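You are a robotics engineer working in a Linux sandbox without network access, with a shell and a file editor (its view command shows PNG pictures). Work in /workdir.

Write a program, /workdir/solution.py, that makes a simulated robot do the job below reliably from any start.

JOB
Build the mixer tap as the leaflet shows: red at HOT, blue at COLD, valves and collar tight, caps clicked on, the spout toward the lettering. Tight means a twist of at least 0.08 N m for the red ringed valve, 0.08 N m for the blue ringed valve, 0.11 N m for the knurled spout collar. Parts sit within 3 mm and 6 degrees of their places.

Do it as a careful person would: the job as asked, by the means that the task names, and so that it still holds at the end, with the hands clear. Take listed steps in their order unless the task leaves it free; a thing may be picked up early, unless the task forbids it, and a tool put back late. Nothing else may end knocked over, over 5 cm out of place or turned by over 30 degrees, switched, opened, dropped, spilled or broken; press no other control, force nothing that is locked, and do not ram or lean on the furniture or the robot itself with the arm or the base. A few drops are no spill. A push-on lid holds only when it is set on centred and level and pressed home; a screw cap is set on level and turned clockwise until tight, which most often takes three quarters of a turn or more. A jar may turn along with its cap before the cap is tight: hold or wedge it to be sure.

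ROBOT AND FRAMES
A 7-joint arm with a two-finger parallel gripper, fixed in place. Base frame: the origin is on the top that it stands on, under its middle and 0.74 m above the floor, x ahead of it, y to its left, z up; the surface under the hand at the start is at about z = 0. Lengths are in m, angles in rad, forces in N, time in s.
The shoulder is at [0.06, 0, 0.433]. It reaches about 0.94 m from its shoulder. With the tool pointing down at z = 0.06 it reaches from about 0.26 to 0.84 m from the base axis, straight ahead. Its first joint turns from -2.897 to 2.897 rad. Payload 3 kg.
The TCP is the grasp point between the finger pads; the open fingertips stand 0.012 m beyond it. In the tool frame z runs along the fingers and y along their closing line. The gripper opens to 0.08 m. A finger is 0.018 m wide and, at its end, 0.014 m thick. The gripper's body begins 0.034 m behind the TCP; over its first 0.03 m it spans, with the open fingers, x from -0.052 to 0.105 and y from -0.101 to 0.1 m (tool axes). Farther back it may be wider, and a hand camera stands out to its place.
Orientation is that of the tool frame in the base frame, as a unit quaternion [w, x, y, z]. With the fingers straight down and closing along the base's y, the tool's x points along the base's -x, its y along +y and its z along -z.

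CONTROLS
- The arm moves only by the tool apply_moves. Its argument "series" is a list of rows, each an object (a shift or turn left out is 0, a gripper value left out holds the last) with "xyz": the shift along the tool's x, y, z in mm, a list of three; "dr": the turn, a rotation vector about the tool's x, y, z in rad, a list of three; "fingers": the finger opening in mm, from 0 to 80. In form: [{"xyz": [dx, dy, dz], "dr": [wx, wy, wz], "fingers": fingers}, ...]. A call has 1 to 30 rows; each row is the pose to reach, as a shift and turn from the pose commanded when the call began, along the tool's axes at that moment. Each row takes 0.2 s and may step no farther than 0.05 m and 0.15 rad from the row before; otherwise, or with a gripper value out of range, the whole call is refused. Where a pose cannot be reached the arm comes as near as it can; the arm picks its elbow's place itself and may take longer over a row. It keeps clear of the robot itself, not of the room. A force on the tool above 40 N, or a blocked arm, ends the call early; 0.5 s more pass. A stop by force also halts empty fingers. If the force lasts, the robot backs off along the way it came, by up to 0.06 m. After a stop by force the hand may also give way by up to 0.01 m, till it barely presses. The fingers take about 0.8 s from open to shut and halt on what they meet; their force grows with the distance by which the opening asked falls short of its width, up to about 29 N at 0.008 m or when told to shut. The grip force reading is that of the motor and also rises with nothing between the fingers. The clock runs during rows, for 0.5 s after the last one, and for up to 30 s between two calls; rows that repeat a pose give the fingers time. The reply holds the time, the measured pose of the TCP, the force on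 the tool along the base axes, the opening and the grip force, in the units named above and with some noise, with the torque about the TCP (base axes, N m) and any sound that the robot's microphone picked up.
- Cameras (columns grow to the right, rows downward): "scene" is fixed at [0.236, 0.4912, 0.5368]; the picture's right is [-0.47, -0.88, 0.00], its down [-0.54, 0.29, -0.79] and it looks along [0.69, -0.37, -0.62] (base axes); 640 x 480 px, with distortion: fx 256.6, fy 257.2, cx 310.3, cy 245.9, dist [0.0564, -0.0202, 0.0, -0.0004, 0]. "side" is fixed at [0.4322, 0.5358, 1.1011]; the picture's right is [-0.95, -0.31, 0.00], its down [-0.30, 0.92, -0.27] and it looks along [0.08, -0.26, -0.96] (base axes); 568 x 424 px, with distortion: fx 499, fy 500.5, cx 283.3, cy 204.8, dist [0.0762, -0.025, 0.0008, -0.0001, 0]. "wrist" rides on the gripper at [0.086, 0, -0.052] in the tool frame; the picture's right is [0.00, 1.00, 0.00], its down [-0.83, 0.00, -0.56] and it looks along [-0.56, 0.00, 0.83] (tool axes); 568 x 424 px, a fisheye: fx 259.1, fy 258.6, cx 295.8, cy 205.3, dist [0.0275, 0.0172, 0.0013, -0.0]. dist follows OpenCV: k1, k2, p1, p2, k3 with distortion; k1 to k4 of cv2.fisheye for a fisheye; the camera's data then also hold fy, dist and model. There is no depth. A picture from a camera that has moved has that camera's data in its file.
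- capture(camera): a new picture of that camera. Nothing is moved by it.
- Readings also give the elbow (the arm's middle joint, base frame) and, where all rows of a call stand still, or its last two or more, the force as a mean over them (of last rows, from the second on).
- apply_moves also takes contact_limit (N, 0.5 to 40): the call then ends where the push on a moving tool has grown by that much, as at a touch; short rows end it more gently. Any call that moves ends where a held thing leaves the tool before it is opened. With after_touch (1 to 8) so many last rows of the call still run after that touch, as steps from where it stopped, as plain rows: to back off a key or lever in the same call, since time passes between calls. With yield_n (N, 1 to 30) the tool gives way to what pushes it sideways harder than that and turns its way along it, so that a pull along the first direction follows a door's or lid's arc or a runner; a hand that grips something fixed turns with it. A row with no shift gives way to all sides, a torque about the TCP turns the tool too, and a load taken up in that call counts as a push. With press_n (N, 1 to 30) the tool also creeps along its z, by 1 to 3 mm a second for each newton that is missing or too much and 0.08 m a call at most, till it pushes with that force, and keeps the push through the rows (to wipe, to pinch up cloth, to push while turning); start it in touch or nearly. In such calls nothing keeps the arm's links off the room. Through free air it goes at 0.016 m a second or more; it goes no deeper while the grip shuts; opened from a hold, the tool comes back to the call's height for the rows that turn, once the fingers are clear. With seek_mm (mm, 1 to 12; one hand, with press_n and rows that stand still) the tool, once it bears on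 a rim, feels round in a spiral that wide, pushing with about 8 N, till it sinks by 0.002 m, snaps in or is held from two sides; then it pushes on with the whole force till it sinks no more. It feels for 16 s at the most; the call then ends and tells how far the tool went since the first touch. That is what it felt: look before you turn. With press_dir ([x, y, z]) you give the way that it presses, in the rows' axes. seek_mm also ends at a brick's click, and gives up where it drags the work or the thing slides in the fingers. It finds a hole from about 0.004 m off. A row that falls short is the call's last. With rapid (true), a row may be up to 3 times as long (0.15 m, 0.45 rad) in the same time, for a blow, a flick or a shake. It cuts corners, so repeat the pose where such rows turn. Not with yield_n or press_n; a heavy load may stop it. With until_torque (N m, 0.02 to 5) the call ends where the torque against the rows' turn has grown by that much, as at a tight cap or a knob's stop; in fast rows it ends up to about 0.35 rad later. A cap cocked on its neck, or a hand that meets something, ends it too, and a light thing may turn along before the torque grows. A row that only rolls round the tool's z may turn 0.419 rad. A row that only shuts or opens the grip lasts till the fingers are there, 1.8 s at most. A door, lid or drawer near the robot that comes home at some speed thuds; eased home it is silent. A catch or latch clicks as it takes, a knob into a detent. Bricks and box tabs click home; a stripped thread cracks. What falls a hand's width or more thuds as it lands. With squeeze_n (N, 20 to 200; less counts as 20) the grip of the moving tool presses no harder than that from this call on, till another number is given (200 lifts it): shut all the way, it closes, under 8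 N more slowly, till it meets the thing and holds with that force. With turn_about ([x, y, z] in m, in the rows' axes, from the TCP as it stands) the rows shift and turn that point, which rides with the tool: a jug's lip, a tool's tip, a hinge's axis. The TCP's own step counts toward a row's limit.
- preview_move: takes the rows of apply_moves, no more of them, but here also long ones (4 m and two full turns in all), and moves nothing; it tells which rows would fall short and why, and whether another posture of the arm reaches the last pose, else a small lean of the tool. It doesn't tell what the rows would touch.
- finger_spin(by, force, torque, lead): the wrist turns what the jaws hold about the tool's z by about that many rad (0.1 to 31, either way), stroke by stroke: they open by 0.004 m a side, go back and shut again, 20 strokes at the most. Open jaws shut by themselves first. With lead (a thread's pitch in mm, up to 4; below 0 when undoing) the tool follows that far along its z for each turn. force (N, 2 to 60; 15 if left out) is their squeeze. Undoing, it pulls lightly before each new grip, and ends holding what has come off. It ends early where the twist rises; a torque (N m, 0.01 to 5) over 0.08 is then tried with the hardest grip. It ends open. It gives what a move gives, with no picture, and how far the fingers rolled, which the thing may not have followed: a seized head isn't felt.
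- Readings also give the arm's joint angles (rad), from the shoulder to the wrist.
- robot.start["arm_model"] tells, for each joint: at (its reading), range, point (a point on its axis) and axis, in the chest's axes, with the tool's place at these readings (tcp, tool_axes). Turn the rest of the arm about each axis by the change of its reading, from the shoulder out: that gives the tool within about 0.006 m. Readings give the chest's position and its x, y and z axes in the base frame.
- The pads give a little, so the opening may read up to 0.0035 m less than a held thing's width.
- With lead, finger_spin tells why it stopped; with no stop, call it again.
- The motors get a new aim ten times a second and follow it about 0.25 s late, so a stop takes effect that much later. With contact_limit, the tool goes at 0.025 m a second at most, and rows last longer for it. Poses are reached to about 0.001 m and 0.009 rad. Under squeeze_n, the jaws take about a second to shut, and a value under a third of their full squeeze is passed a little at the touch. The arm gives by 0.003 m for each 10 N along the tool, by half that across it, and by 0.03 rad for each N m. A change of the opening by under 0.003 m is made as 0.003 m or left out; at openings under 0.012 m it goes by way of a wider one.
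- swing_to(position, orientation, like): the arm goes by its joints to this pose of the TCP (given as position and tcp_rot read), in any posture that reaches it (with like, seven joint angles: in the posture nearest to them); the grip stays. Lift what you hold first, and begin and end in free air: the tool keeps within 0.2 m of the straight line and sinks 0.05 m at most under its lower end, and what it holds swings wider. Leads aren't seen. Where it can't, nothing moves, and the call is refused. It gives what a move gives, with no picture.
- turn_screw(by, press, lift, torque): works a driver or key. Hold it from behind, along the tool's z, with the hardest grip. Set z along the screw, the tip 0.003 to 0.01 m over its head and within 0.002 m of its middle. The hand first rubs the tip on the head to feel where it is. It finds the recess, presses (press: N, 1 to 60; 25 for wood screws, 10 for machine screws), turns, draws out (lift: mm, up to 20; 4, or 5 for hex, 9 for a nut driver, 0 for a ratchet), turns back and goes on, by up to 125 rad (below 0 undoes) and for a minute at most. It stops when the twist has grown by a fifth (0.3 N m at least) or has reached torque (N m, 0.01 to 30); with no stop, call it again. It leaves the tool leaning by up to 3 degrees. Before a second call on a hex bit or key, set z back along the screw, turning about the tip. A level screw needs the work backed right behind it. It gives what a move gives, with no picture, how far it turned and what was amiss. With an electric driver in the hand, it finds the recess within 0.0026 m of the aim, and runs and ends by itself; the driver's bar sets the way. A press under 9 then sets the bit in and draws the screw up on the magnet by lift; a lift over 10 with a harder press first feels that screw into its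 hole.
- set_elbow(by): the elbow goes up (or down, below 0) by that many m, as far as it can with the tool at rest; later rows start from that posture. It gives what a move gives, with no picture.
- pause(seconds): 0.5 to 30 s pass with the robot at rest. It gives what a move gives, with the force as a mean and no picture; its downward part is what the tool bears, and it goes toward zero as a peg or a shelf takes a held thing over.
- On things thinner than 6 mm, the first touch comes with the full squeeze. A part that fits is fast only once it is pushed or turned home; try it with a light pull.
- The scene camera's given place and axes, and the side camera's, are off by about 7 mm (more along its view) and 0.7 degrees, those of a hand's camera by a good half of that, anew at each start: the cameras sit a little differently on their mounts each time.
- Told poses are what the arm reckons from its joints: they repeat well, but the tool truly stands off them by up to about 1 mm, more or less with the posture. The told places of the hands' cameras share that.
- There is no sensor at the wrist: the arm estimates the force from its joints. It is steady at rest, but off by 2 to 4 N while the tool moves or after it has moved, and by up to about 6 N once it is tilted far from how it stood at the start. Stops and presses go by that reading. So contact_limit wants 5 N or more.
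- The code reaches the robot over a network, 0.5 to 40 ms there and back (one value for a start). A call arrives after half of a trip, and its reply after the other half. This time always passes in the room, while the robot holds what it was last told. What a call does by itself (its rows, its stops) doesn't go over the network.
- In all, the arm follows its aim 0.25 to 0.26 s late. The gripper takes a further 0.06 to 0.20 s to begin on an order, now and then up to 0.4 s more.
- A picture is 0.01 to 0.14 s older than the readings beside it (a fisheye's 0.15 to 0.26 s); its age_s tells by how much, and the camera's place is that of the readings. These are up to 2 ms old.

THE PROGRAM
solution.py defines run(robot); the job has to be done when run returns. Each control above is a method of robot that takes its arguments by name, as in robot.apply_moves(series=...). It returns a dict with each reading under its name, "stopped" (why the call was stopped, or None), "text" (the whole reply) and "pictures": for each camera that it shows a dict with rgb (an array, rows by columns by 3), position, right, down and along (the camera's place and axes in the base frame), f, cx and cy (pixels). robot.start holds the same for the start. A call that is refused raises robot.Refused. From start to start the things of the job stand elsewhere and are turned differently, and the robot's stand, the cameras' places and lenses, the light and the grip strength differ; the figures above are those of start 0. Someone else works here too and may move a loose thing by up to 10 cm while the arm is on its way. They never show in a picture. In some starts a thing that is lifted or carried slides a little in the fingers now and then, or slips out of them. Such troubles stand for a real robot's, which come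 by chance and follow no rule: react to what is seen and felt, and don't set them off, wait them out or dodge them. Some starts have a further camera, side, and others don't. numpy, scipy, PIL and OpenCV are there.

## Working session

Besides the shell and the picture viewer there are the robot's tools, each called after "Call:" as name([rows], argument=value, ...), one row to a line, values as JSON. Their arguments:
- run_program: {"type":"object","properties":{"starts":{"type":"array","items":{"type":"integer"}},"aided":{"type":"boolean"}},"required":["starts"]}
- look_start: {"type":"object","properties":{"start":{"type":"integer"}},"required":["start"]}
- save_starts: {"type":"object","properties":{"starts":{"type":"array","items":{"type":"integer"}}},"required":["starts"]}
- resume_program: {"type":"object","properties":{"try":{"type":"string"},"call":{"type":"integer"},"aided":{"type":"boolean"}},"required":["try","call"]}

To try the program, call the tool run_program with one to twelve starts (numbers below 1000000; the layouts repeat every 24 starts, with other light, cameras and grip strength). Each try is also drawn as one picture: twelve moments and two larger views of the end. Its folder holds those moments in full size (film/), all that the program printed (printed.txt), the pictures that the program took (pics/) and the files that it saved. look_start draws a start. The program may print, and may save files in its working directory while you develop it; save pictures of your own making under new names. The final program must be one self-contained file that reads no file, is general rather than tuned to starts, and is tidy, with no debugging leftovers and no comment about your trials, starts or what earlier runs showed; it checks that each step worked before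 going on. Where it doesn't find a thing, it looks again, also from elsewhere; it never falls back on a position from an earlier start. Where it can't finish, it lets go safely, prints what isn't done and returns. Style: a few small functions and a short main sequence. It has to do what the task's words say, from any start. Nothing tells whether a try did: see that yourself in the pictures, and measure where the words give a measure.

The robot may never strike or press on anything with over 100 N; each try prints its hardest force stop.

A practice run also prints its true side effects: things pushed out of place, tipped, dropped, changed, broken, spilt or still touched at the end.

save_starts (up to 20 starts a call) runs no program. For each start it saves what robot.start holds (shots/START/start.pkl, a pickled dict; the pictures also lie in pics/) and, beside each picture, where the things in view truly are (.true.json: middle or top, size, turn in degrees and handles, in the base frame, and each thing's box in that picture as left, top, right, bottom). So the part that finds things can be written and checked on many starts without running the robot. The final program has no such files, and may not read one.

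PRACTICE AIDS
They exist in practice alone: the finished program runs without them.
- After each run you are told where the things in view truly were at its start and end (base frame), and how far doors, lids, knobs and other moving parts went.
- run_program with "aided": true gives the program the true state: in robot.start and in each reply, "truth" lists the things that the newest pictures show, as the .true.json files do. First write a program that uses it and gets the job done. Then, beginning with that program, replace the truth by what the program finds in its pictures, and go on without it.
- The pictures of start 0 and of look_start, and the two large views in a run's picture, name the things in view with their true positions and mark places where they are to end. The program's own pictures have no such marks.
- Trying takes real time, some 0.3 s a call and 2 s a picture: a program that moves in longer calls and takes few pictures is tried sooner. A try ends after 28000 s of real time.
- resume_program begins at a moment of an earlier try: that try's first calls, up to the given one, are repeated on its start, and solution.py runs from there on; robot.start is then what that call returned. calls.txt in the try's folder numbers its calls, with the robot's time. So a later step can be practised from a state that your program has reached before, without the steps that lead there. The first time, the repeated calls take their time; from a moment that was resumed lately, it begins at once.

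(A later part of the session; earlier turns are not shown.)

```bash
cd /workdir; cat src/f_job.py
```

```text
# ---------------------------------------------------------------- the job

@dataclass(eq=False)
class Step:
    """A part and where it goes; the heights are those of its foot."""
    kind: Kind
    x: float
    clear: float                  # it passes over all that is there
    entry: float                  # it meets its seat
    rest: float                   # it has slid on as far as it goes by itself
    home: float                   # it is screwed or pressed home
    torque: float = 0.0           # N m
    y: float = 0.0
    turn: float = 0.0

    def __str__(self):
        return self.kind.name + {HOT: " at HOT", COLD: " at COLD"}.get(self.x, "")


STAGES = [[Step(RED_VALVE, HOT, 74, 74, 60, 54, 0.16), Step(BLUE_VALVE, COLD, 74, 74, 60, 54, 0.16)],
          [Step(SHROUD, x, 123, 102, 74, 74) for x in (HOT, COLD)],
          [Step(HANDLE, x, 123, 123, 98, 98) for x in (HOT, COLD)],
          [Step(RED_CAP, HOT, 123, 123, 118, 116), Step(BLUE_CAP, COLD, 123, 123, 118, 116)],
          [Step(BUSH, 0, 79, 79, 53, 50)],
          [Step(COLLAR, 0, 90, 90, 74, 68, 0.22)],
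          [Step(SPOUT, 0, 95, 95, 63, 63, turn=-np.pi / 2)]]
SPOUT_TO_RACK = Step(SPOUT, SPOUT_HOLE[0], RACK_TOP, RACK_TOP, SPOUT_HOLE[2], SPOUT_HOLE[2], y=SPOUT_HOLE[1])


class Fitter:
    """Picks the parts up and fits them."""

    def __init__(self, robot):
        self.robot, self.arm, self.world = robot, Arm(robot), World()
        self.eyes = Eyes(self.arm, self.world)

    def seat(self, step, height):
        return self.world.tap @ pose((step.x, step.y, height), step.turn * UP)

    def placing(self, step, grasp, *without):
        """The best reach that sets a part on its seat with a given grasp. The spout may go in askew, to be swivelled."""
        for turn in (0, 0.5, -0.5, 1, -1, 1.5, -1.5) if step.kind is SPOUT else (0,):
            part = Thing(step.kind, self.seat(step, step.rest) @ spin(turn))
            reach = best_reach(self.arm, self.world.solid(*without), part, [grasp], step.clear + 22 - step.rest, True)
            if reach.grasp:
                return replace(reach, cost=reach.cost + 6 * abs(turn))
        return Reach()

    def picking(self, step, thing, *without):
        """The best reach for a part with a grasp that it can be fitted with."""
        return best_reach(self.arm, self.world.solid(thing, *without), thing, thing.kind.grasps, straight=thing.kind is SPOUT,
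                          then=lambda grasp: self.placing(step, Grasp(grasp.tool, grasp.width), thing, *without).cost)

    def holding(self, thing, *without):
        """The best reach for a part that is only to be moved."""
        return best_reach(self.arm, self.world.solid(thing, *without), thing, thing.kind.holds if thing.lies else thing.kind.grasps)

    def effort(self, step, thing, *without):
        """What the first grip on a part will cost."""
        return (self.holding(thing, *without) if thing.lies else self.picking(step, thing, *without)).cost

    def approach(self, thing, reach):
        """Go to a reach's hover and look; the shift by which the thing lies off its planned place."""
        planned, middle = thing.pose, thing.middle
        self.arm.travel(self.world.solid(), reach.hover, fingers=reach.opening)
        self.arm.fingers(reach.opening)
        if not self.eyes.refit(thing):
            return np.eye(4)
        if shifted(thing.kind, planned, thing.pose) > 4:
            raise Trouble(f"the {thing.kind.name} is not where it was")
        return pose(thing.middle - middle) if thing.kind.symmetry > 1 else thing.pose @ inv(planned)

    def grip(self, thing, reach):
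        """Shut the fingers on a thing; the hover that they came from."""
        arm = self.arm
        shift = self.approach(thing, reach)
        tool, hover = shift @ reach.tool, shift @ reach.hover
        arm.settle(hover, within=0.7)
        touched = arm.line(tool, contact_limit=9)["stopped"] and not arm.is_at(tool, 2.5)
        if not touched:
            arm.settle(tool, within=0.7)
            arm.fingers(0)
        print("DBG grip", thing.kind.name, round(arm.width, 1), reach.grasp.width, "cost", round(reach.cost, 1), "tilt", round(np.degrees(np.arccos(min(1, -arm.tool[2, 2])))), np.round(arm.joints, 1))
        if touched or abs(arm.width + 1.5 - reach.grasp.width) > 4:
            arm.fingers(reach.opening)
            arm.line(hover)
            raise Trouble(f"the fingers did not get round the {thing.kind.name}")
        arm.grasp = inv(thing.pose) @ arm.tool
        if abs(arm.grasp[2, 1]) < 0.5:
            centre = apply(inv(arm.grasp), np.array([[*reach.grasp.tool[:2, 3] * (thing.kind is SPOUT), arm.grasp[2, 3]]]))[0]
            arm.grasp = arm.grasp @ pose((0, centre[1], 0))
        arm.held, arm.held_width = thing, arm.width
        self.world.things.remove(thing)
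        return hover

    def take(self, thing, reach):
        """Grip a thing and lift it."""
        hover = self.grip(thing, reach)
        self.arm.line(lift(5) @ self.arm.tool)
        self.arm.line(lift(5) @ hover)
        self.eyes.in_hand(self.eyes.look())

    def let_go(self, opening, away):
        arm, thing = self.arm, self.arm.held
        thing.pose, arm.held = arm.load, None
        self.world.things.append(thing)
        arm.fingers(opening)
        arm.line(away)
        return thing

    def set_aside(self, then=lambda thing: 0.0):
        """Lay the held thing on a free spot; what it will cost to grip it there is told by then(thing)."""
        arm, kind, solid = self.arm, self.arm.held.kind, self.world.solid()
        if kind is SPOUT:
            reach = self.insert(SPOUT_TO_RACK)
            return self.let_go(reach.opening, reach.hover)
        rest, back = pose(), -arm.grasp[:3, 2]
        if kind in VALVES:
            rest = pointing((-34.5, 0, 10.5), (1, 0, 0), UP) @ spin(-np.arctan2(back[1], back[0]))
        drop = max(1.5 - apply(rest @ arm.grasp, finger_points(arm.width))[:, 2].min(), 0)
        spots = apply(self.world.tap, grid(np.arange(-280, 281, 40), np.arange(-200, 81, 40), [0]))
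        room = distance(solid, spots + 10 * UP, 110)
        order = np.argsort(abs(norm(spots - arm.points[0] * [1, 1, 0], axis=1) - 480) / 5 - room)
        options = []
        for spot, yaw in itertools.product(spots[order[:4]], np.arange(8) * np.pi / 4):
            thing = Thing(kind, pose(spot + drop * UP, yaw * UP) @ rest)
            reach = best_reach(arm, solid, thing, [Grasp(arm.grasp, arm.width + 1.5)], 45, True, turns=1)
            if reach.grasp:
                options.append((reach.cost + min(then(thing), 50), reach))
                if len(options) >= 6 and min(cost for cost, _ in options) < 6:
                    break
        if not options:
            raise Trouble(f"there is no room to put the {kind.name} down")
        reach = min(options, key=lambda option: option[0])[1]
        arm.travel(solid, reach.hover)
        self.eyes.in_hand(self.eyes.look())
        lowest = np.vstack([apply(arm.load, kind.points), apply(arm.tool, finger_points(arm.width)) - UP])[:, 2].min()
        arm.line(lift(-lowest) @ arm.tool, contact_limit=6)
        self.let_go(reach.opening, reach.hover).pose = lift(-drop) @ reach.tool @ inv(reach.grasp.tool)

    def slide(self, thing, reach, move):
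        """Drag a thing along the table under the shut fingertips."""
        arm = self.arm
        shift = self.approach(thing, reach)
        tool = shift @ reach.tool
        arm.settle(lift(6) @ tool, within=0.7)
        if arm.line(lift(-5) @ tool, stride=2, contact_limit=5)["stopped"] and arm.is_at(tool, 4):
            arm.line(lift(-1.5) @ shift @ move @ inv(shift) @ arm.tool, stride=4, contact_limit=14)
            thing.pose = move @ thing.pose
        print("DBG slid", np.round(arm.tool[:3, 3] - tool[:3, 3], 1), np.round((move @ tool - tool)[:3, 3], 1))
        arm.line(lift(40) @ arm.tool)

    def find(self, step):
        """A loose part for a step, just seen from close by."""
        world, eyes = self.world, self.eyes
        if step.kind is SPOUT:
            return eyes.view_spout(world.loose(SPOUT)[0])
        for attempt in range(4):
            for _ in range(4):
                loose = world.loose(step.kind)
                if not loose:
                    break
                thing = max(loose, key=lambda thing: (thing.score > SURE, step.x * (inv(world.tap) @ thing.pose)[0, 3]))
                first = eyes.look_at(thing.middle, 150, subject=thing)
                eyes.update(first)
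                if thing in world.things and thing.score < SURE + 0.1:
                    eyes.update(first + eyes.look_at(thing.middle, 150, subject=thing, avoid=[picture.eye for picture in first]))
                print("DBG found", thing.kind.name, round(thing.score, 2), np.round(thing.middle))
                if thing in world.things:
                    return thing
            eyes.update(eyes.tour(1 + 0.2 * attempt, heading=2.0 * attempt if attempt else None))
        raise Trouble(f"the {step.kind.name} is nowhere to be seen")

    def fetch(self, step, patience):
        """Get the step's part into the hand, with a grasp that lets it be fitted, by moves no costlier than the patience."""
        for _ in range(6):
            thing = self.find(step)
            pick = self.picking(step, thing)
            hold = self.holding(thing) if thing.lies else Reach()
            print("DBG plan", round(pick.cost, 1), round(hold.cost, 1))
            if pick.cost < min(hold.cost + 6, 9):
                return self.take(thing, pick)
            if hold.cost > 6 and self.make_room(step, thing, min(pick.cost, hold.cost, patience)):
                continue
            if pick.cost < min(hold.cost + 6, patience):
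                return self.take(thing, pick)
            if hold.cost > patience:
                break
            self.take(thing, hold)
            self.set_aside(lambda laid: self.picking(step, laid).cost)
        raise Trouble(f"there is no room to grip the {step.kind.name}")

    def make_room(self, step, thing, cost):
        """Move a neighbour away or slide the thing out, if that makes it easier to grip than it is."""
        world = self.world
        others = [other for other in world.things if other is not thing and not other.fitted and other.kind is not SPOUT]
        for other in sorted(others, key=lambda other: norm(other.middle - thing.middle))[:2]:
            if self.effort(step, thing, other) < min(cost - 3, 6):
                self.eyes.update(self.eyes.look_at(other.middle, 150, subject=other))
                hold = self.holding(other)
                if other in world.things and hold.cost < min(cost - 3, 7):
                    self.take(other, hold)
                    self.set_aside()
                    return True
        if thing.kind in (SPOUT, BUSH) or thing.lies and abs(thing.pose[2, 2]) > 0.1 or thing.kind in VALVES and not thing.lies:
            return False
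        reach, move = best_slide(self.arm, world.solid(thing), thing, lambda slid: self.effort(step, slid, thing))
        print("DBG slide plan", round(reach.cost, 1))
        if reach.cost + 1 < cost:
            self.slide(thing, reach, move)
        return reach.cost + 1 < cost

    def push(self, force, **options):
        down = self.arm.tool[:3, :3].T @ -UP
        return self.arm.note(self.robot.apply_moves(series=[{}] * 8, press_n=force, press_dir=down.tolist(), **options))

    def insert(self, step):
        """Set the held part on its seat; the reach that it went in by."""
        arm, eyes, slender = self.arm, self.eyes, step.kind is SPOUT
        for attempt in range(5):
            reach = self.placing(step, Grasp(arm.grasp, arm.width + 1.5))
            if not reach.grasp:
                raise Trouble(f"the {step.kind.name} cannot be fitted the way it is held")
            if slender:
                eyes.in_hand_beside(reach.hover)
            arm.travel(self.world.solid(), reach.hover @ inv(reach.grasp.tool) @ arm.grasp)
            picture = eyes.look()
            if not slender:
                eyes.in_hand(picture)
            if shifted(step.kind, inv(reach.grasp.tool), inv(arm.grasp)) > (15 if slender else 4):
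                continue
            seat = eyes.aim(picture) @ inv(self.world.tap) @ reach.tool @ inv(reach.grasp.tool)
            for height in sorted({step.clear, step.entry}, reverse=True):
                arm.settle(lift(height + 4 - step.rest) @ seat @ arm.grasp, inv(arm.grasp)[:3, 3])
            arm.line(lift(seat[2, 3] - (6 if slender else 1.5) - arm.load[2, 3]) @ arm.tool, stride=3, contact_limit=6)
            print("DBG foot", np.round(inv(seat)[:3] @ arm.load[:, 3], 1), "tilt", round(np.degrees(np.arccos(min(1, -arm.tool[2, 2])))), np.round(arm.joints, 1))
            if arm.load[2, 3] > seat[2, 3] + 2.5 and attempt and not slender:
                reply = self.push(9, seek_mm=3)
                print("DBG seek", np.round(inv(seat)[:3] @ arm.load[:, 3], 1), reply["stopped"])
            if not slender:
                eyes.in_hand(eyes.look())
            if -4.5 < arm.load[2, 3] - seat[2, 3] < 2.5:
                return reach
            arm.line(lift(step.clear + 22 - arm.load[2, 3]) @ arm.tool)
        raise Trouble(f"the {step.kind.name} does not go on")

    def click(self, step):
        for force in (14, 22, 30):
            reply = self.push(force)
            print("DBG heard", reply.get("heard"), round(self.arm.load[2, 3], 1))
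            if "snap" in (reply.get("heard") or ""):
                return
        raise Trouble(f"the {step.kind.name} does not click on")

    def tighten(self, step, thing):
        """Screw a part that stands on its thread down tight."""
        arm, solid = self.arm, self.world.solid(thing)
        grip, width = (27, 42) if step.kind is COLLAR else (36.5, 24)
        tools = lift(grip) @ self.seat(step, step.rest) @ spins(24) @ leaning(0)
        costs = sum(np.minimum(arm.costs(solid, lift(step.home - step.rest) @ tools @ spin(stroke), width + 14), 30)
                    for stroke in (-1.05, -0.5, 0, 0.5, 1.05))
        tool = tools[np.argmin(costs)]
        arm.travel(self.world.solid(), lift(40) @ tool, fingers=width + 14)
        tool = self.eyes.aim(self.eyes.look()) @ inv(self.world.tap) @ tool
        arm.line(tool, contact_limit=9)
        arm.settle(tool)
        for _ in range(3):
            arm.line(lift(arm.tool[2, 3] - tool[2, 3]) @ tool)
            reply = arm.note(self.robot.finger_spin(by=26, force=15, torque=step.torque, lead=2))
            print("DBG spin", round(costs.min(), 1), reply.get("fingers rolled"), reply.get("strokes"), reply["stopped"], np.round(arm.tool[2, 3] - grip, 1), np.round(arm.joints, 1))
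            if "torque asked" in (reply["stopped"] or ""):
                break
        arm.line(lift(46) @ arm.tool)
        if "torque asked" not in (reply["stopped"] or ""):
            raise Trouble(f"the {step.kind.name} does not get tight")

    def swivel(self, step, spout):
        """Turn the seated spout till it points at the lettering."""
        arm, seat = self.arm, self.seat(step, step.home)
        for _ in range(6):
            self.eyes.view_spout(spout)
            angle = -np.arctan2(*(inv(seat) @ spout.pose)[1::-1, 0])
            print("DBG swivel", round(np.degrees(angle), 1), np.round(inv(seat)[:3] @ spout.pose[:, 3], 1), np.round(np.degrees(turn_of(inv(seat) @ spout.pose)), 1))
            if abs(angle) < 0.04:
                return
            solid, arc = self.world.solid(spout), seat @ spin(np.linspace(0, np.clip(angle, -0.8, 0.8), 12)) @ inv(seat)
            reach = best_reach(arm, solid, spout, SPOUT.holds, straight=True,
                               then=lambda grasp: arm.costs(solid, arc @ spout.pose @ grasp.tool, 36).max())
            if not reach.grasp:
                break
            self.grip(spout, reach)
            arm.follow(arc @ arm.tool)
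            self.let_go(reach.opening, lift(40) @ arm.tool)
        raise Trouble("the spout does not point at the lettering")

    def fit(self, step, patience):
        print("DBG ==", step, self.arm.wait()["clock"])
        self.fetch(step, patience)
        reach = self.insert(step)
        if step.kind in CAPS:
            self.click(step)
        thing = self.let_go(reach.opening, lift(20 * (step.kind in VALVES)) @ reach.hover)
        thing.pose, thing.fitted = reach.tool @ inv(reach.grasp.tool), True
        if step.kind is SPOUT:
            return self.swivel(step, thing)
        if step.torque:
            self.tighten(step, thing)
        thing.pose = lift(step.home - step.rest) @ thing.pose
        proud = self.eyes.height_of(thing)
        if proud > 2.2:
            thing.pose, thing.fitted = lift(min(proud, 15)) @ thing.pose, False
            raise Trouble(f"the {step} is not home")

    def recover(self):
        """Get the hand empty and clear."""
        if self.arm.held:
            self.set_aside()
        self.arm.fingers(min(self.arm.width + 14, 80))
        self.arm.line(lift(30) @ self.arm.tool)

    def build(self, todo):
        """Do the steps of one stage, the one whose part is easiest to get at first."""
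        todo.sort(key=lambda step: min((self.holding(thing).cost for thing in self.world.loose(step.kind)), default=np.inf))
        failures = 0
        while todo:
            try:
                if failures:
                    self.recover()
                self.fit(todo[0], patience=12 if failures < 2 else 40)
                todo.pop(0)
                failures = 0
            except Trouble as trouble:
                failures += 1
                if failures == 8:
                    raise
                print("Trying again:", trouble)
                todo.reverse()


def run(robot):
    fitter, stages = Fitter(robot), [list(stage) for stage in STAGES]
    try:
        fitter.eyes.find_all()
        for stage in stages:
            fitter.build(stage)
        print("The tap is built.")
    except Trouble as trouble:
        print(f"Stopped: {trouble}. Not done:", ", ".join(str(step) for stage in stages for step in stage))
        with contextlib.suppress(Trouble):
            fitter.recover()
```

```bash
cd /workdir; cat src/e_pic.py src/e_see.py
```

```text
# ---------------------------------------------------------------- reading pictures

def ramp(value, low, high):
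    return np.clip((value - low) / (high - low), 0, 1)


def blur(image, sigma):
    return cv2.GaussianBlur(image, (0, 0), sigma)


def sample(image, pixels):
    pixels = pixels.astype(np.float32)
    return cv2.remap(image, pixels[..., 0], pixels[..., 1], cv2.INTER_LINEAR)


def hues(rgb):
    """The logarithms of red and of blue over green."""
    image = blur(rgb.astype(np.float32), 0.8) + 4
    return np.log(image[..., [0, 2]] / image[..., 1:2])


class Picture:
    """A picture of the hand's camera, with maps of its paints and of the directions of its edges."""

    def __init__(self, data, mount, green, width):
        self.lens = data
        self.told = pointing(1000 * np.array(data["position"]), data["along"], data["right"])
        self.pose = self.told @ mount
        jaw = box(-12, 12, width / 2 - 0.5, width / 2 + 17, -10, 14) + box(-13, 13, width / 2, width / 2 + 30, -34, -10)
        self.hand = moved(self.told @ inv(CAMERA), jaw + moved(spin(np.pi), jaw) + box(-40, 28, -110, 110, -60, -30))
        self.tone = blur(data["rgb"].astype(np.float32), 0.7)
        red, blue = np.moveaxis(hues(data["rgb"]) - green, -1, 0)
        self.paint = np.stack([ramp(np.hypot(red, blue), 0.19, 0.09), ramp(np.hypot(red - 0.26, blue - 0.1), 0.2, 0.1),
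                               ramp(red + 0.5 * np.minimum(blue, 0), 0.55, 0.85), ramp(blue - red, 0.15, 0.4),
                               ramp(-blue, 0.3, 0.5) * ramp(red, 0.1, 0.3) * ramp(red, 1.0, 0.8)], axis=-1)
        dy, dx = np.gradient(np.log(self.tone + 15), axis=(0, 1))
        energy = (dx ** 2 + dy ** 2).sum(-1, keepdims=True) + 0.05 ** 2
        self.grain = np.stack([(dx ** 2 - dy ** 2).sum(-1), 2 * (dx * dy).sum(-1)], axis=-1) / energy

    @property
    def eye(self):
        return self.pose[:3, 3]

    def project(self, points, camera=None):
        camera = self.pose if camera is None else camera
        local = (points - camera[:3, 3]) @ camera[:3, :3]
        off_axis = norm(local[..., :2], axis=-1, keepdims=True) + 1e-9
        angle = np.arctan2(off_axis, local[..., 2:])
        bent = angle * np.polyval([*self.lens["dist"][3::-1], 1], angle ** 2)
        return local[..., :2] * bent / off_axis * [self.lens["f"], self.lens["fy"]] + [self.lens["cx"], self.lens["cy"]]

    def hit(self, pixels, height):
        """Where the rays of some pixels meet a level plane."""
        flat = (np.array(pixels, float) - [self.lens["cx"], self.lens["cy"]]) / [self.lens["f"], self.lens["fy"]]
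        bent = angle = norm(flat, axis=-1, keepdims=True) + 1e-9
        for _ in range(6):
            angle = bent / np.polyval([*self.lens["dist"][3::-1], 1], angle ** 2)
        rays = np.concatenate([flat / bent * np.sin(angle), np.cos(angle)], axis=-1) @ self.pose[:3, :3].T
        return self.eye + rays * (height - self.eye[2]) / np.minimum(rays[..., 2:], -0.02)

    def shows(self, points, solid=()):
        """Which points lie in the picture, with neither the hand nor a solid in front."""
        pixels = self.project(points)
        size = np.array(self.tone.shape[1::-1])
        inside = ((pixels > 4) & (pixels < size - 5)).all(-1) & (norm(pixels - size / 2, axis=-1) < 0.47 * size[0])
        if inside.any():
            inside[inside] = ~hidden(self.hand + list(solid), points[inside], self.eye)
        return inside

    def normals(self, marks):
        pixels = self.project(marks)
        along = pixels[:, 1] - pixels[:, 0]
        return pixels[:, 0], along[:, ::-1] * [1, -1] / (norm(along, axis=1, keepdims=True) + 1e-12)

    def edge_match(self, marks, shifts, spread=1.0):
        """For each shift of some marks, how many of them lie on edges that run their way."""
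        x, y = self.normals(marks)[1].T
        grain = sample(blur(self.grain, spread), self.project(marks[:, 0] + shifts[:, None]))
        return (grain * np.column_stack([x * x - y * y, 2 * x * y])).sum((1, 2))

    def edges_near(self, marks, reach):
        """The nearest clear edge across each mark: where it is, its normal, and whether there is one."""
        pixels, normals = self.normals(marks)
        steps = np.arange(-reach - 1, reach + 1.01, 0.25)
        tones = sample(self.tone, pixels[:, None] + steps[:, None] * normals[:, None])
        slopes, steps = norm(tones[:, 4:] - tones[:, :-4], axis=2), steps[2:-2]
        peak = np.clip(np.argmax(slopes * np.exp(-0.5 * (steps / reach) ** 2), axis=1), 2, len(steps) - 3)
        before, top, after = (slopes[np.arange(len(peak)), peak + k] for k in (-2, 0, 2))
        offset = steps[peak] + 0.5 * np.clip(0.5 * (before - after) / (before - 2 * top + after - 1e-6), -1, 1)
        return pixels + offset[:, None] * normals, normals, (top > 5) & (top > 0.97 * np.maximum(before, after))

    def blobs(self, mask, smallest, largest):
        """The middles of a mask's patches that have about a part's size (mm^2)."""
        _, _, stats, middles = cv2.connectedComponentsWithStats(mask.astype(np.uint8))
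        spots = self.hit(middles[1:], 10)
        areas = stats[1:, cv2.CC_STAT_AREA] * (norm(spots - self.eye, axis=1) / self.lens["f"]) ** 2
        return middles[1:][(areas > smallest) & (areas < largest) & (stats[1:, cv2.CC_STAT_AREA] > 5)]

    def bare(self, solid):
        """The mask of the pixels that see the table's plane past the hand and a solid."""
        height, width = self.tone.shape[:2]
        spots = self.hit(np.mgrid[1:width:3, 1:height:3].T, 0)
        free = self.shows(spots.reshape(-1, 3), solid).reshape(spots.shape[:2])
        return cv2.resize(cv2.erode(free.astype(np.uint8), None), (width, height), interpolation=cv2.INTER_NEAREST) > 0


def visible_lines(picture, kind, place, solid):
    marks = kind.lines(apply(inv(place), picture.eye[None])[0])
    return marks[picture.shows(apply(place, marks[:, 0]), solid + moved(place, kind.solid))]


def match(pictures, kind, place, solid, shifts=np.zeros((1, 3)), spread=1.0, painted=True):
    """How well a part, shifted from a pose in each of several ways, fits the pictures' edges and paints (0 to 1)."""
    edges, marked = np.zeros(len(shifts)), 12.0
    paints, dabbed = np.zeros((5, len(shifts))), np.zeros(5)
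    for picture in pictures:
        marks = apply(place, visible_lines(picture, kind, place, solid))
        dabs = apply(place, kind.dabs)
        sight = (picture.eye - dabs) / norm(picture.eye - dabs, axis=1, keepdims=True)
        seen = ((kind.normals @ place[:3, :3].T * sight).sum(1) > 0.35) & picture.shows(dabs, solid + moved(place, kind.solid))
        weight = (150 / max(norm(picture.eye - place[:3, 3]), 150)) ** 2
        if len(marks):
            edges += weight * picture.edge_match(marks, shifts, spread)
            marked += weight * len(marks)
            for paint in set(kind.paints[seen]):
                points = dabs[seen & (kind.paints == paint)] + shifts[:, None]
                paints[paint] += weight * sample(picture.paint[..., paint], picture.project(points)).sum(1)
                dabbed[paint] += weight * points.shape[1]
    shares = [paints[paint] / (dabbed[paint] + 1) for paint in set(kind.paints)] if painted and kind is not SPOUT else [0.8]
    return np.sqrt(np.maximum(edges / marked, 0) * np.prod(shares, axis=0) ** (1 / len(shares)))


def hunt(pictures, kind, places, solid, shifts, spread=1.5):
    """The best match among some poses and shifts of a part."""
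    best = Thing(kind, places[0])
    for place in places:
        scores = match(pictures, kind, place, solid, shifts, spread)
        if scores.max() > best.score:
            best = Thing(kind, pose(shifts[scores.argmax()]) @ place, score=scores.max())
    return best


def adjust(misses, spreads, values, scale):
    """Least squares that shrug off misses beyond a scale (pixels); each value is expected within its spread of 0."""
    for _ in range(3):
        miss = misses(values * spreads)
        slopes = np.array([misses((values + 1e-3 * unit) * spreads) - miss for unit in np.eye(len(values))]) / 1e-3
        weighted = slopes / (1 + (miss / scale) ** 2)
        values = values - np.linalg.solve(weighted @ slopes.T + np.eye(len(values)), weighted @ miss + values)
    return values


def edge_misses(picture, marks, place, reach):
    """A function of a thing's and the camera's pose: how far its marks lie from the edges found near them."""
    if not len(marks):
        return lambda *_: np.empty(0)
    found, normals, clear = picture.edges_near(apply(place, marks), reach)
    return lambda new, camera=None: ((picture.project(apply(new, marks[:, 0]), camera) - found) * normals).sum(1)[clear]


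def refine(pictures, lines, place, pivot, spreads, reaches=(3, 2, 1.5)):
    """Shift and turn a pose about a pivot's axes till the marks that lines(picture, pose) gives lie on edges."""
    def placed(change):
        return pivot @ pose(change[:3], change[3:]) @ inv(pivot) @ place

    values, spreads = np.zeros(6), np.array(spreads, float)
    for reach in reaches:
        now = placed(values * spreads)
        views = [edge_misses(picture, lines(picture, now), now, reach) for picture in pictures]
        values = adjust(lambda change: np.concatenate([view(placed(change)) for view in views]), spreads, values, reach / 3)
    return placed(values * spreads)


# ---------------------------------------------------------------- finding things

SURE, LIKELY = 0.42, 0.25         # scores of a match


def level_shifts(reach, step):
    shifts = grid(*[np.arange(-reach, reach + 0.01, step)] * 2, [0])
    return shifts[norm(shifts, axis=1) <= reach + 0.01]


def table_hue(rgb):
    """The hue of the green table in a picture, or None if too little of it shows."""
    hue = hues(rgb)
    red, blue = hue[..., 0], hue[..., 1]
    green = (red < -0.1) & (blue < -0.02) & (red + blue < -0.22) & (abs(red - blue) < 0.25)
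    return np.median(hue[green], axis=0) if green.mean() > 0.05 else None


def tap_lines(picture, tap, solid=()):
    return FIXTURE_LINES[picture.shows(apply(tap, FIXTURE_LINES[:, 0]), moved(tap, FIXTURE) + list(solid))]


def shift_tap(picture, tap, reach):
    """The tap's pose near a guess as one picture has it, and how well it fits there."""
    marks = tap_lines(picture, tap)
    if len(marks) < 80:
        return tap, 0.0
    shifts = np.vstack([level_shifts(reach, 2) + height * UP for height in np.arange(-12, 13, 4)])
    tap = pose(shifts[picture.edge_match(apply(tap, marks), shifts, 2).argmax()]) @ tap
    tap = refine([picture], tap_lines, tap, tap, [6, 6, 6, 0.01, 0.01, 0.04], (5, 3, 2))
    marks = tap_lines(picture, tap)
    return tap, picture.edge_match(apply(tap, marks), np.zeros((1, 3)))[0] / max(len(marks), 80)


def spot_tap(picture):
    """The tap's pose from the red and the blue dot on its plate, or None."""
    best = None, 0.4
    dots = [picture.hit(picture.blobs(picture.paint[..., paint] > 0.5, 60, 900), PLATE_TOP) for paint in (RED, BLUE)]
    for red, blue in itertools.product(*dots):
        if abs(norm(blue - red) - norm(DOTS[1] - DOTS[0])) < 15:
            guess = pose((red + blue) / 2, np.arctan2(*(blue - red)[1::-1]) * UP) @ pose(-DOTS.mean(0))
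            best = max(best, shift_tap(picture, guess, 6), key=lambda option: option[1])
    return None if best[0] is None else pose(best[0][:3, 3] * [1, 1, 0], np.arctan2(*best[0][1::-1, 0]) * UP)


def calibrate(pictures, tap):
    """The tap's pose and the camera's true seat on the hand, from pictures taken from several sides."""
    def solved(change):
        return tap @ pose((*change[:2], 0), change[2] * UP), pose(change[3:6], change[6:])

    values, spreads = np.zeros(9), np.array([20, 20, 0.05, 6, 6, 8, 0.01, 0.01, 0.01])
    fits = [(picture, *shift_tap(picture, tap, 22)) for picture in pictures]
    views = [(picture, edge_misses(picture, tap_lines(picture, own), own, 1.5)) for picture, own, score in fits if score > 0.4]
    if len(views) < 3:
        raise Trouble("the tap does not show clearly")
    for scale in (20, 5, 1.5, 0.5):
        values = adjust(lambda change: np.concatenate([view(solved(change)[0], picture.told @ solved(change)[1])
                                                       for picture, view in views]), spreads, values, scale)
    return solved(values * spreads)


def spot_leaflet(pictures, tap):
    """The leaflet's pose: pale along its foot, with the green table before and beside it."""
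    xs, depths = np.linspace(-200, 200, 21), np.linspace(5, 50, 5)
    pale = apply(LEAFLET_LEAN, np.vstack([grid(xs, [0], [6]), grid([-204, 204], [0], depths)]))
    green = np.vstack([grid(xs, [-6], [0]), grid([-218, 218], depths - 5, [0])])
    shifts = grid(np.arange(-420, 221, 6), np.arange(165, 310, 5), [0]) @ tap[:3, :3].T
    tables = [picture.paint[..., GREEN] * picture.bare(moved(tap, FIXTURE)) for picture in pictures]
    best = 0, None
    for yaw in np.arange(-0.4, 0.41, 0.04):
        place = tap @ spin(yaw)
        shares = []
        for points in (pale, green):
            points = apply(place, points) + shifts[:, None]
            shares.append(np.max([sample(table, p.project(points)) for table, p in zip(tables, pictures)], axis=0))
        scores = (1 - shares[0]).mean(1) * shares[1].mean(1)
        best = max(best, (scores.max(), pose(shifts[scores.argmax()]) @ place), key=lambda option: option[0])
    if best[0] < 0.4:
        return None
    edges = apply(LEAFLET_LEAN, np.vstack([stroke((-210, 0, 0), (210, 0, 0), 6)]
                                          + [stroke((x, 0, 0), (x, 0, 120), 6) for x in (-210, 210)]))
    return refine(pictures, lambda picture, at: edges[picture.shows(apply(at, edges[:, 0]), moved(tap, FIXTURE))],
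                  best[1], best[1], [8, 8, 0, 0, 0, 0.03], (6, 4, 2))


def rests(kind):
    """The poses in which a part may rest on a level top, each with a point that it may be noticed by."""
    if kind in VALVES:
        lying = [pointing((0, 0, max(10.5, 8 * np.cos(up))), (np.cos(up), 0, np.sin(up)), UP) for up in (0, 0.6)]
        return [(pose(), 36)] + [(turn @ rest, height) for rest, height in zip(lying + lying[:1], (36, 36, 3)) for turn in spins(24)]
    return [(turn, kind.height - 4) for turn in spins(24)[:6 if kind is HANDLE else 1]]


def identify(pictures, picture, pixel, kinds, solid):
    """The parts that may explain a patch in one of some pictures."""
    options = []
    for kind in kinds:
        for rest, height in rests(kind):
            point = apply(rest, height * UP[None])
            place = pose(picture.hit(pixel, point[0, 2]) - point[0]) @ rest
            if picture.shows(apply(place, height * UP[None]), solid)[0] and distance(solid, apply(place, kind.points)).min() > -7:
                options.append(hunt([picture], kind, [place], solid, level_shifts(8, 2)))
    options = sorted(options, key=lambda thing: -thing.score)[:3]
    return [polish(pictures, thing, solid) for thing in options if thing.score > 0.15]


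def polish(pictures, thing, solid, reach=4):
    """The thing's pose fitted to the edges in some pictures, with its score there."""
    kind = thing.kind
    pictures = [picture for picture in pictures if picture.shows(thing.middle[None])[0]]
    if not pictures:
        return Thing(kind, thing.pose)
    place = hunt(pictures, kind, [thing.pose], solid, level_shifts(reach, 1.5)).pose
    upright = not thing.lies
    leaning = kind in VALVES and not upright and abs(place[2, 2]) > 0.1
    pivot = pointing(Thing(kind, place).middle, UP, place[:3, 0] if upright else place[:3, 2])
    spreads = [3, 3, 3 * leaning, 0, 0.2 * leaning, 0.15 * (not upright or kind.symmetry < 24)]
    place = refine(pictures, lambda picture, at: visible_lines(picture, kind, at, solid), place, pivot, spreads)
    return Thing(kind, place, score=match(pictures, kind, place, solid)[0])


def sort_out(pictures, world):
    """The parts that some pictures show besides the known ones, the surest first."""
    solid = world.solid()
    options = [Thing(kind, world.tap @ pose(hole)) for kind in VALVES for hole in RACK_HOLES]
    for thing in options:
        thing.score = match(pictures, thing.kind, thing.pose, solid)[0]
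    for paint, kinds in ((RED, (RED_VALVE, RED_CAP)), (BLUE, (BLUE_VALVE, BLUE_CAP)), (None, (SHROUD, HANDLE, COLLAR, BUSH))):
        patches, tried = [], []
        for picture in pictures:
            if paint is None:
                pixels = picture.blobs(blur((1 - picture.paint[..., GREEN]) * picture.bare(solid), 1.5) > 0.5, 200, 3000)
            else:
                pixels = picture.blobs(picture.paint[..., paint] > 0.5, 20, 900)
            patches += [(picture, pixel, picture.hit(pixel, 12)) for pixel in pixels]
        for picture, pixel, spot in sorted(patches, key=lambda patch: norm((patch[2] - patch[0].eye) * [2, 2, 1])):
            sure = sum((thing.solid for thing in options if thing.score > SURE), [])
            if sum(norm(spot - old) < 10 for old in tried) < 2 and not hidden(sure, spot[None] - 8 * UP, picture.eye)[0]:
                if norm(spot - picture.eye) < 1.7 * picture.eye[2]:
                    found = identify(pictures, picture, pixel, kinds, solid)
                    options += found
                    tried += [spot] * bool(found)
    things = []
    for thing in sorted(options, key=lambda thing: -thing.score):
        if thing.score > LIKELY and not any(overlap(thing, other) for other in things + world.things):
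            things.append(thing)
    return things


def overlap(one, other):
    axis = np.outer(np.linspace(0.1, 0.9, 7) * one.kind.height, UP)
    return distance(other.solid, apply(one.pose, axis)).min() < 1
```

```bash
cd /workdir; cat src/e_eyes.py src/x_rec.py tmp/st.py tmp/ed.py tmp/dig.py; ls runs | tail -20; nproc
```

```text
def spot_held(picture, kind, tool, grasp, solid):
    """The grasp by which a part now sits in the fingers, near the one last known, and how well that matches."""
    if kind is SPOUT:
        shifts, tilts, spreads = np.zeros((1, 3)), np.arange(-0.12, 0.121, 0.005), [0.5, 0.5, 0.5, 0.02, 0.01, 0.01]
    else:
        shifts = grid(np.arange(-9, 9.1, 0.75), (-1, 0, 1), np.arange(-9, 12.1, 0.75))
        tilts, spreads = np.arange(-0.32, 0.33, 0.08), [1, 1, 1, 0.01, 0.015, 0.01]
    best, painted = (-1, None), kind in VALVES + CAPS
    for tilt in tilts:
        place = tool @ pose(turn=(0, tilt, 0)) @ inv(grasp)
        scores = match([picture], kind, place, solid, shifts @ tool[:3, :3].T, painted=painted)
        scores -= 0.03 * np.log1p(norm(shifts, axis=1)) + (0.1 * abs(tilt) if kind is SPOUT else 0.15 * np.sqrt(abs(tilt)))
        best = max(best, (scores.max(), pose(tool[:3, :3] @ shifts[scores.argmax()]) @ place), key=lambda option: option[0])
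    place = refine([picture], lambda view, at: visible_lines(view, kind, at, solid), best[1], tool, spreads)
    return inv(place) @ tool, match([picture], kind, place, solid, painted=painted)[0]


class Eyes:
    """Keeps what is known of the room up to date, through the hand's camera."""

    AROUND = [(-270, 120), (-270, -130), (0, -190), (270, -130), (270, 120), (0, 190)]

    def __init__(self, arm, world):
        self.arm, self.world = arm, world
        self.mount, self.green = np.eye(4), table_hue(arm.robot.start["pictures"]["wrist"]["rgb"])

    def look(self):
        self.arm.wait()
        data = self.arm.robot.capture(camera="wrist")["pictures"]["wrist"]
        if self.green is None:
            self.green = table_hue(data["rgb"])
        return Picture(data, self.mount, 0 if self.green is None else self.green, self.arm.width)

    def look_at(self, point, range_, **wishes):
        """A list with a picture of a point, or an empty one if the camera can't be brought there."""
        try:
            view_from(self.arm, self.world, point, range_, **wishes)
        except Trouble:
            return []
        return [self.look()]

    def on_tap(self, x, y, z=0.0):
        return apply(self.world.tap, np.array([[x, y, z]]))[0]

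    def find_tap(self):
        """Find the tap, and with it the camera's true seat on the hand; the pictures taken of it."""
        arm, world = self.arm, self.world
        above = pose(arm.tool[:3, 3] * [0.9, 0.9, 0] + 380 * UP)
        for heading in np.pi * np.array([1, 0.5, 0, 1.5, 1.25, 0.75, 0.25]):
            world.tap = spot_tap(self.look())
            if world.tap is not None:
                break
            arm.travel(world.solid(), above @ spin(heading) @ leaning(-20), fingers=80)
        else:
            raise Trouble("the tap is nowhere to be seen")
        world.things = [Thing(SPOUT, world.tap @ pose(SPOUT_HOLE))]
        world.leaflet = world.tap @ pose((-110, 190, 0))
        inward, pictures = np.arctan2(*world.tap[1::-1, 3]) + np.pi, []
        for x, heading in ((0, -1.6), (-50, -0.2), (50, 1.5), (0, 3.0)):
            pictures += self.look_at(self.on_tap(x, 20, 40), 190, heading=inward + heading)
        world.tap, self.mount = calibrate(pictures, world.tap)
        world.things = [Thing(SPOUT, world.tap @ pose(SPOUT_HOLE))]
        for picture in pictures:
            picture.pose = picture.told @ self.mount
        return pictures

    def find_all(self):
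        pictures = self.find_tap() + self.tour()
        leaflet = spot_leaflet(pictures, self.world.tap)
        if leaflet is not None:
            self.world.leaflet = leaflet
        self.update(pictures)

    def tour(self, spread=1.0, heading=None):
        """Pictures of the table all round the tap."""
        return sum((self.look_at(self.on_tap(x * spread, min(y * spread, 190)), 270, heading=heading) for x, y in self.AROUND), [])

    def update(self, pictures):
        """Correct the loose things that some pictures show, forget those that are gone and add new ones."""
        world = self.world
        for thing in [thing for thing in world.things if not thing.fitted and thing.kind is not SPOUT]:
            solid, tops = world.solid(thing), thing.points[thing.points[:, 2] > thing.middle[2]]
            views = [picture for picture in pictures if picture.shows(tops, solid).mean() > 0.6
                     and norm(picture.eye - thing.middle) < min(1.4 * picture.eye[2], 400)]
            if views:
                seen = polish(views, thing, solid)
                thing.pose, thing.score = seen.pose, seen.score
                if seen.score < LIKELY:
                    print("DBG gone", thing.kind.name, np.round(thing.middle), round(seen.score, 2))
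                    world.things.remove(thing)
        for thing in sort_out(pictures, world):
            if thing.score > SURE or sum(other.kind is thing.kind for other in world.things) < (2 if thing.kind in PAIRS else 1):
                print("DBG new", thing.kind.name, np.round(thing.middle), round(thing.score, 2))
                world.things.append(thing)

    def refit(self, thing):
        """Correct a thing's pose from where the hand stands; whether it is there."""
        picture, solid = self.look(), self.world.solid(thing)
        if thing.kind is SPOUT:
            seen = hunt([picture], SPOUT, thing.pose @ spin(np.arange(-0.3, 0.31, 0.02)), solid, level_shifts(2, 1))
            place = refine([picture], lambda view, at: visible_lines(view, SPOUT, at, solid), seen.pose, seen.pose,
                           [1, 1, 1, 0.015, 0.03, 0.03])
            seen = Thing(SPOUT, place, score=match([picture], SPOUT, place, solid)[0])
        else:
            seen = polish([picture], thing, solid)
        print("DBG refit", thing.kind.name, round(seen.score, 2), np.round(seen.middle - thing.middle, 1))
        if seen.score > LIKELY:
            thing.pose, thing.score = seen.pose, seen.score
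        return seen.score > LIKELY

    def view_spout(self, spout):
        view_from(self.arm, self.world, apply(spout.pose, np.array([[50, 0, 120]]))[0], 220, subject=spout)
        if not self.refit(spout):
            raise Trouble("the spout is not where it was")
        return spout

    def in_hand_beside(self, hover):
        """Correct the grasp near a hover, where the bare table is behind the held part."""
        solid = self.world.solid()
        tools = pose(np.array([(0, -110, 0), (0, -90, 0), (0, 90, 0), (-45, -40, 25), (45, -40, 25)]) @ self.world.tap[:3, :3].T) @ hover
        self.arm.travel(solid, tools[np.argmin(self.arm.costs(solid, tools, self.arm.width) + np.arange(len(tools)))])
        self.in_hand(self.look())

    def in_hand(self, picture):
        """Correct the grasp for how the held part sits in the fingers."""
        arm = self.arm
        grasp, score = spot_held(picture, arm.held.kind, arm.tool, arm.grasp, self.world.solid())
        print("DBG hand", round(score, 2), np.round((inv(grasp) - inv(arm.grasp))[:3, 3], 1), np.round(np.degrees(turn_of(inv(grasp) @ arm.grasp)), 1))
        if score > (LIKELY if shifted(arm.held.kind, inv(grasp), inv(arm.grasp)) < 3 else SURE):
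            arm.grasp = grasp

    def aim(self, picture):
        """The tap's pose as a picture has it, which makes up for the arm's own errors in that posture."""
        world, arm = self.world, self.arm
        held = moved(arm.load, arm.held.kind.solid) if arm.held else []
        parts = [(thing.kind, inv(world.tap) @ thing.pose) for thing in world.things if thing.fitted]

        def lines(view, tap):
            solid = moved(tap @ inv(world.tap), world.solid()) + held
            marks = np.vstack([FIXTURE_LINES] + [apply(place, kind.lines(apply(inv(tap @ place), view.eye[None])[0]))
                                                 for kind, place in parts])
            return marks[view.shows(apply(tap, marks[:, 0]), solid)]

        pivot = pose(arm.tool[:3, 3] * [1, 1, 0] + 70 * UP)
        tap = refine([picture], lines, world.tap, pivot, [1.5, 1.5, 1, 0.002, 0.002, 0.003], (4, 2, 1.5))
        print("DBG aim", np.round((tap @ inv(world.tap) @ pivot - pivot)[:3, 3], 1))
        return pose((tap @ inv(world.tap) @ pivot - pivot)[:3, 3]) @ world.tap

    def height_of(self, thing):
        """How far a part stands above the pose that it should have on the tap (infinite if it isn't there)."""
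        picture, solid = self.look(), self.world.solid(thing)
        place = self.aim(picture) @ inv(self.world.tap) @ thing.pose
        heights = np.arange(-3, 16, 0.5)
        scores = match([picture], thing.kind, place, solid, np.outer(heights, UP), painted=thing.kind in VALVES + CAPS)
        print("DBG height", heights[scores.argmax()], round(scores.max(), 2))
        return heights[scores.argmax()] if scores.max() > LIKELY else np.inf


_run = run
def run(robot):
    import pickle, time, traceback, sys, io
    log=[]; t0=time.process_time(); n=[0]
    class Rec:
        def __init__(s): s.start=robot.start; s.Refused=robot.Refused; s.last=robot.start
        def __getattr__(s,name):
            f=getattr(robot,name)
            def g(**k):
                o=f(**k); n[0]+=1
                if name=='capture':
                    fr=sys._getframe(1); tag=[]; E=fr.f_locals.get('self')
                    while fr and len(tag)<5: tag.append(fr.f_code.co_name); fr=fr.f_back
                    st=None
                    if hasattr(E,'world'):
                        a,w=E.arm,E.world; st=dict(tool=a.tool,width=a.width,held=a.held and a.held.kind.name,grasp=a.grasp,tap=w.tap,leaflet=w.leaflet,mount=E.mount,green=E.green,things=[(t.kind.name,t.pose,t.fitted,t.score) for t in w.things],joints=a.joints)
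                    log.append(dict(last={a:s.last[a] for a in('position','tcp_rot','width','clock')},truth=o.get('truth'),cam=k['camera'],tag=tag,state=st,call=n[0]))
                    sys.stdout.write(f'[{len(log)-1}]')
                elif 'position' in o:
                    s.last=o
                    if o.get('heard') and o['heard']!='snap' or (o['stopped'] and name=='apply_moves' and 'as much as was asked' not in o['stopped']): print('DBG event',name,'call',n[0],o['clock'],o.get('heard'),(o['stopped'] or '')[:90],np.round(1000*np.array(o['position'])))
                return o
            return g
    out=sys.stdout; sys.stdout=buf=io.StringIO()
    try: _run(Rec())
    except Exception: traceback.print_exc(file=buf)
    try:
        o=robot.capture(camera='scene'); print('DBG end',[(t['name'].split()[-1],t['tilt'],t['yaw'],round(1000*t['foot_top_z'][0])) for t in o.get('truth') or []])
    except Exception: pass
    sys.stdout=out; open('log.txt','w').write(buf.getvalue()); pickle.dump(log,open('log.pkl','wb'))
    L=[l.split(']')[-1] if l.startswith('[') else l for l in buf.getvalue().splitlines() if 'DBG' not in l]
    print('\n'.join(L[-4:])[-400:], '| cpu',round(time.process_time()-t0))
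from vt import *
import vt, glob, re
vt.load_src('e_see','e_eyes','f_job'); from vt import *
KIND={k.name:k for k in NAMES.values()}
def pose_of(t):
    p=np.array(t['centre'])*1000; a=np.radians(t['yaw']); k=NAMES.get(t['name'])
    if k is SPOUT: return pose([*p[:2],t['foot_top_z'][0]*1000+1],(a-np.pi/2)*UP)@pose((-56,0,0))
    if t['tilt']>30:
        u=np.radians(t['tilt']); d=np.array([np.sin(a)*np.sin(u),-np.cos(a)*np.sin(u),np.cos(u)]); return pointing(p-k.height/2*d,d,UP)
    return pose([*p[:2],t['foot_top_z'][0]*1000],a*UP)
class Run:
    def __init__(s,name):
        s.dir=sorted(glob.glob(f'/workdir/runs/*{name}'))[-1]; s.start=int(s.dir.split('start')[-1])
        s.log=pickle.load(open(s.dir+'/log.pkl','rb'))
        f=[x for x in sorted(glob.glob(s.dir+'/pics/*.png'),key=lambda x:int(x.split('/')[-1].split('_')[0])) if not x.split('/')[-1].startswith('000')]
        s.files=f[-len(s.log):] if len(f)>=len(s.log) else f+[None]*(len(s.log)-len(f))
    def pic(s,k):
        st=s.log[k]['state']; return Picture(vis.load(s.files[k]),st['mount'],st['green'],st['width'])
    def fitter(s,k):
        st=s.log[k]['state']
        start=pickle.load(open(s.dir+'/start.pkl','rb')) if glob.glob(s.dir+'/start.pkl') else pickle.load(open(f'/workdir/shots/{s.start%24}/start.pkl','rb'))
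        F=Fitter.__new__(Fitter); F.robot=types.SimpleNamespace(start=start); F.arm=a=Arm(F.robot); F.world=w=World()
        F.eyes=E=Eyes.__new__(Eyes); E.arm,E.world,E.mount,E.green=a,w,st['mount'],st['green']
        w.tap,w.leaflet=st['tap'],st['leaflet']; w.things=[Thing(KIND[n],p,f,sc) for n,p,f,sc in st['things']]
        a.tool,a.joints,a.width,a.grasp=st['tool'],st['joints'],st['width'],st['grasp']
        if st['held']: a.held=Thing(KIND[st['held']],a.load); a.held_width=a.width
        return F
    def truth(s,k): return {t['name']:t for t in s.log[k]['truth'] or []}
def desc(r):
    return 'inf' if not r.grasp else f"{r.cost:.1f}(w{r.grasp.width:.0f} o{r.opening:.0f} t{np.degrees(np.arccos(min(1,-r.tool[2,2]))):.0f})"
STEP={str(s):s for g in STAGES for s in g}
def sub(f,a,b,n=1):
    f='/workdir/src/'+f; s=open(f).read(); assert s.count(a)>=1,(f,a); open(f,'w').write(s.replace(a,b) if n==0 else s.replace(a,b,n))
def between(f,a,b,new):
    f='/workdir/src/'+f; s=open(f).read(); i=s.index(a); j=s.index(b,i) if b else len(s); open(f,'w').write(s[:i]+new+s[j:])
import sys,re,glob,numpy as np
def nums(s): return np.array([float(x) for x in re.findall(r'-?\d+\.?\d*',s)])
for pat in sys.argv[1:]:
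  for d in sorted(glob.glob(f'/workdir/runs/{pat}*')):
    print('##',d.split('/')[-1]); cur='';k=''; shown=None
    for l in open(d+'/log.txt').read().splitlines():
        m=re.match(r'((\[\d+\])*)(.*)',l); k=m.group(2) or k; l=m.group(3).replace('DBG ','')
        if l.startswith('=='): cur=l[3:]; continue
        w=l.split(' ')[0]; n=nums(re.sub(r'\(.*','',l)); show=True
        if w=='hand': show=n[0]<.42 or np.linalg.norm(n[1:4])>4.5 or np.linalg.norm(n[4:7])>4
        elif w=='foot': show=n[2]>2.4
        elif w=='aim': show=np.linalg.norm(n)>2.2
        elif w=='height': show=abs(n[0])>1.6 or n[1]<.42
        elif w=='refit': show=n[0]<.4 or np.linalg.norm(n[1:])>3
        elif w=='found': show=n[0]<.45
        elif w=='plan': show=not len(n) or n.min()>7
        elif w=='grip': show=abs(n[0]+1-n[1])>2.6 and 'valve' not in l or abs(n[0]+1.5-n[1])>4
        elif w=='spin': show='None' not in l and 'torque asked' not in l
        elif w=='heard': show='snap' not in l
        elif w=='new': show=bool(cur) or n[-1]<.42
        elif w=='end':
            T=eval(l[4:]); l='end '+str([t for t in T if t[1]>2 or t[0]=='spout'])
        if show:
            if shown!=cur: print(' >',cur); shown=cur
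            print('   ',k,re.sub(r'\s+',' ',l)[:150])
018_start7
019_start7
020_start11
020_start19
020_start20
021_start11
022_start14
022_start6
023_start48
023_start49
023_start51
023_start52
024_start49
024_start52
024_start53
024_start56
024_start57
024_start60
024_start61
024_start64
2
```

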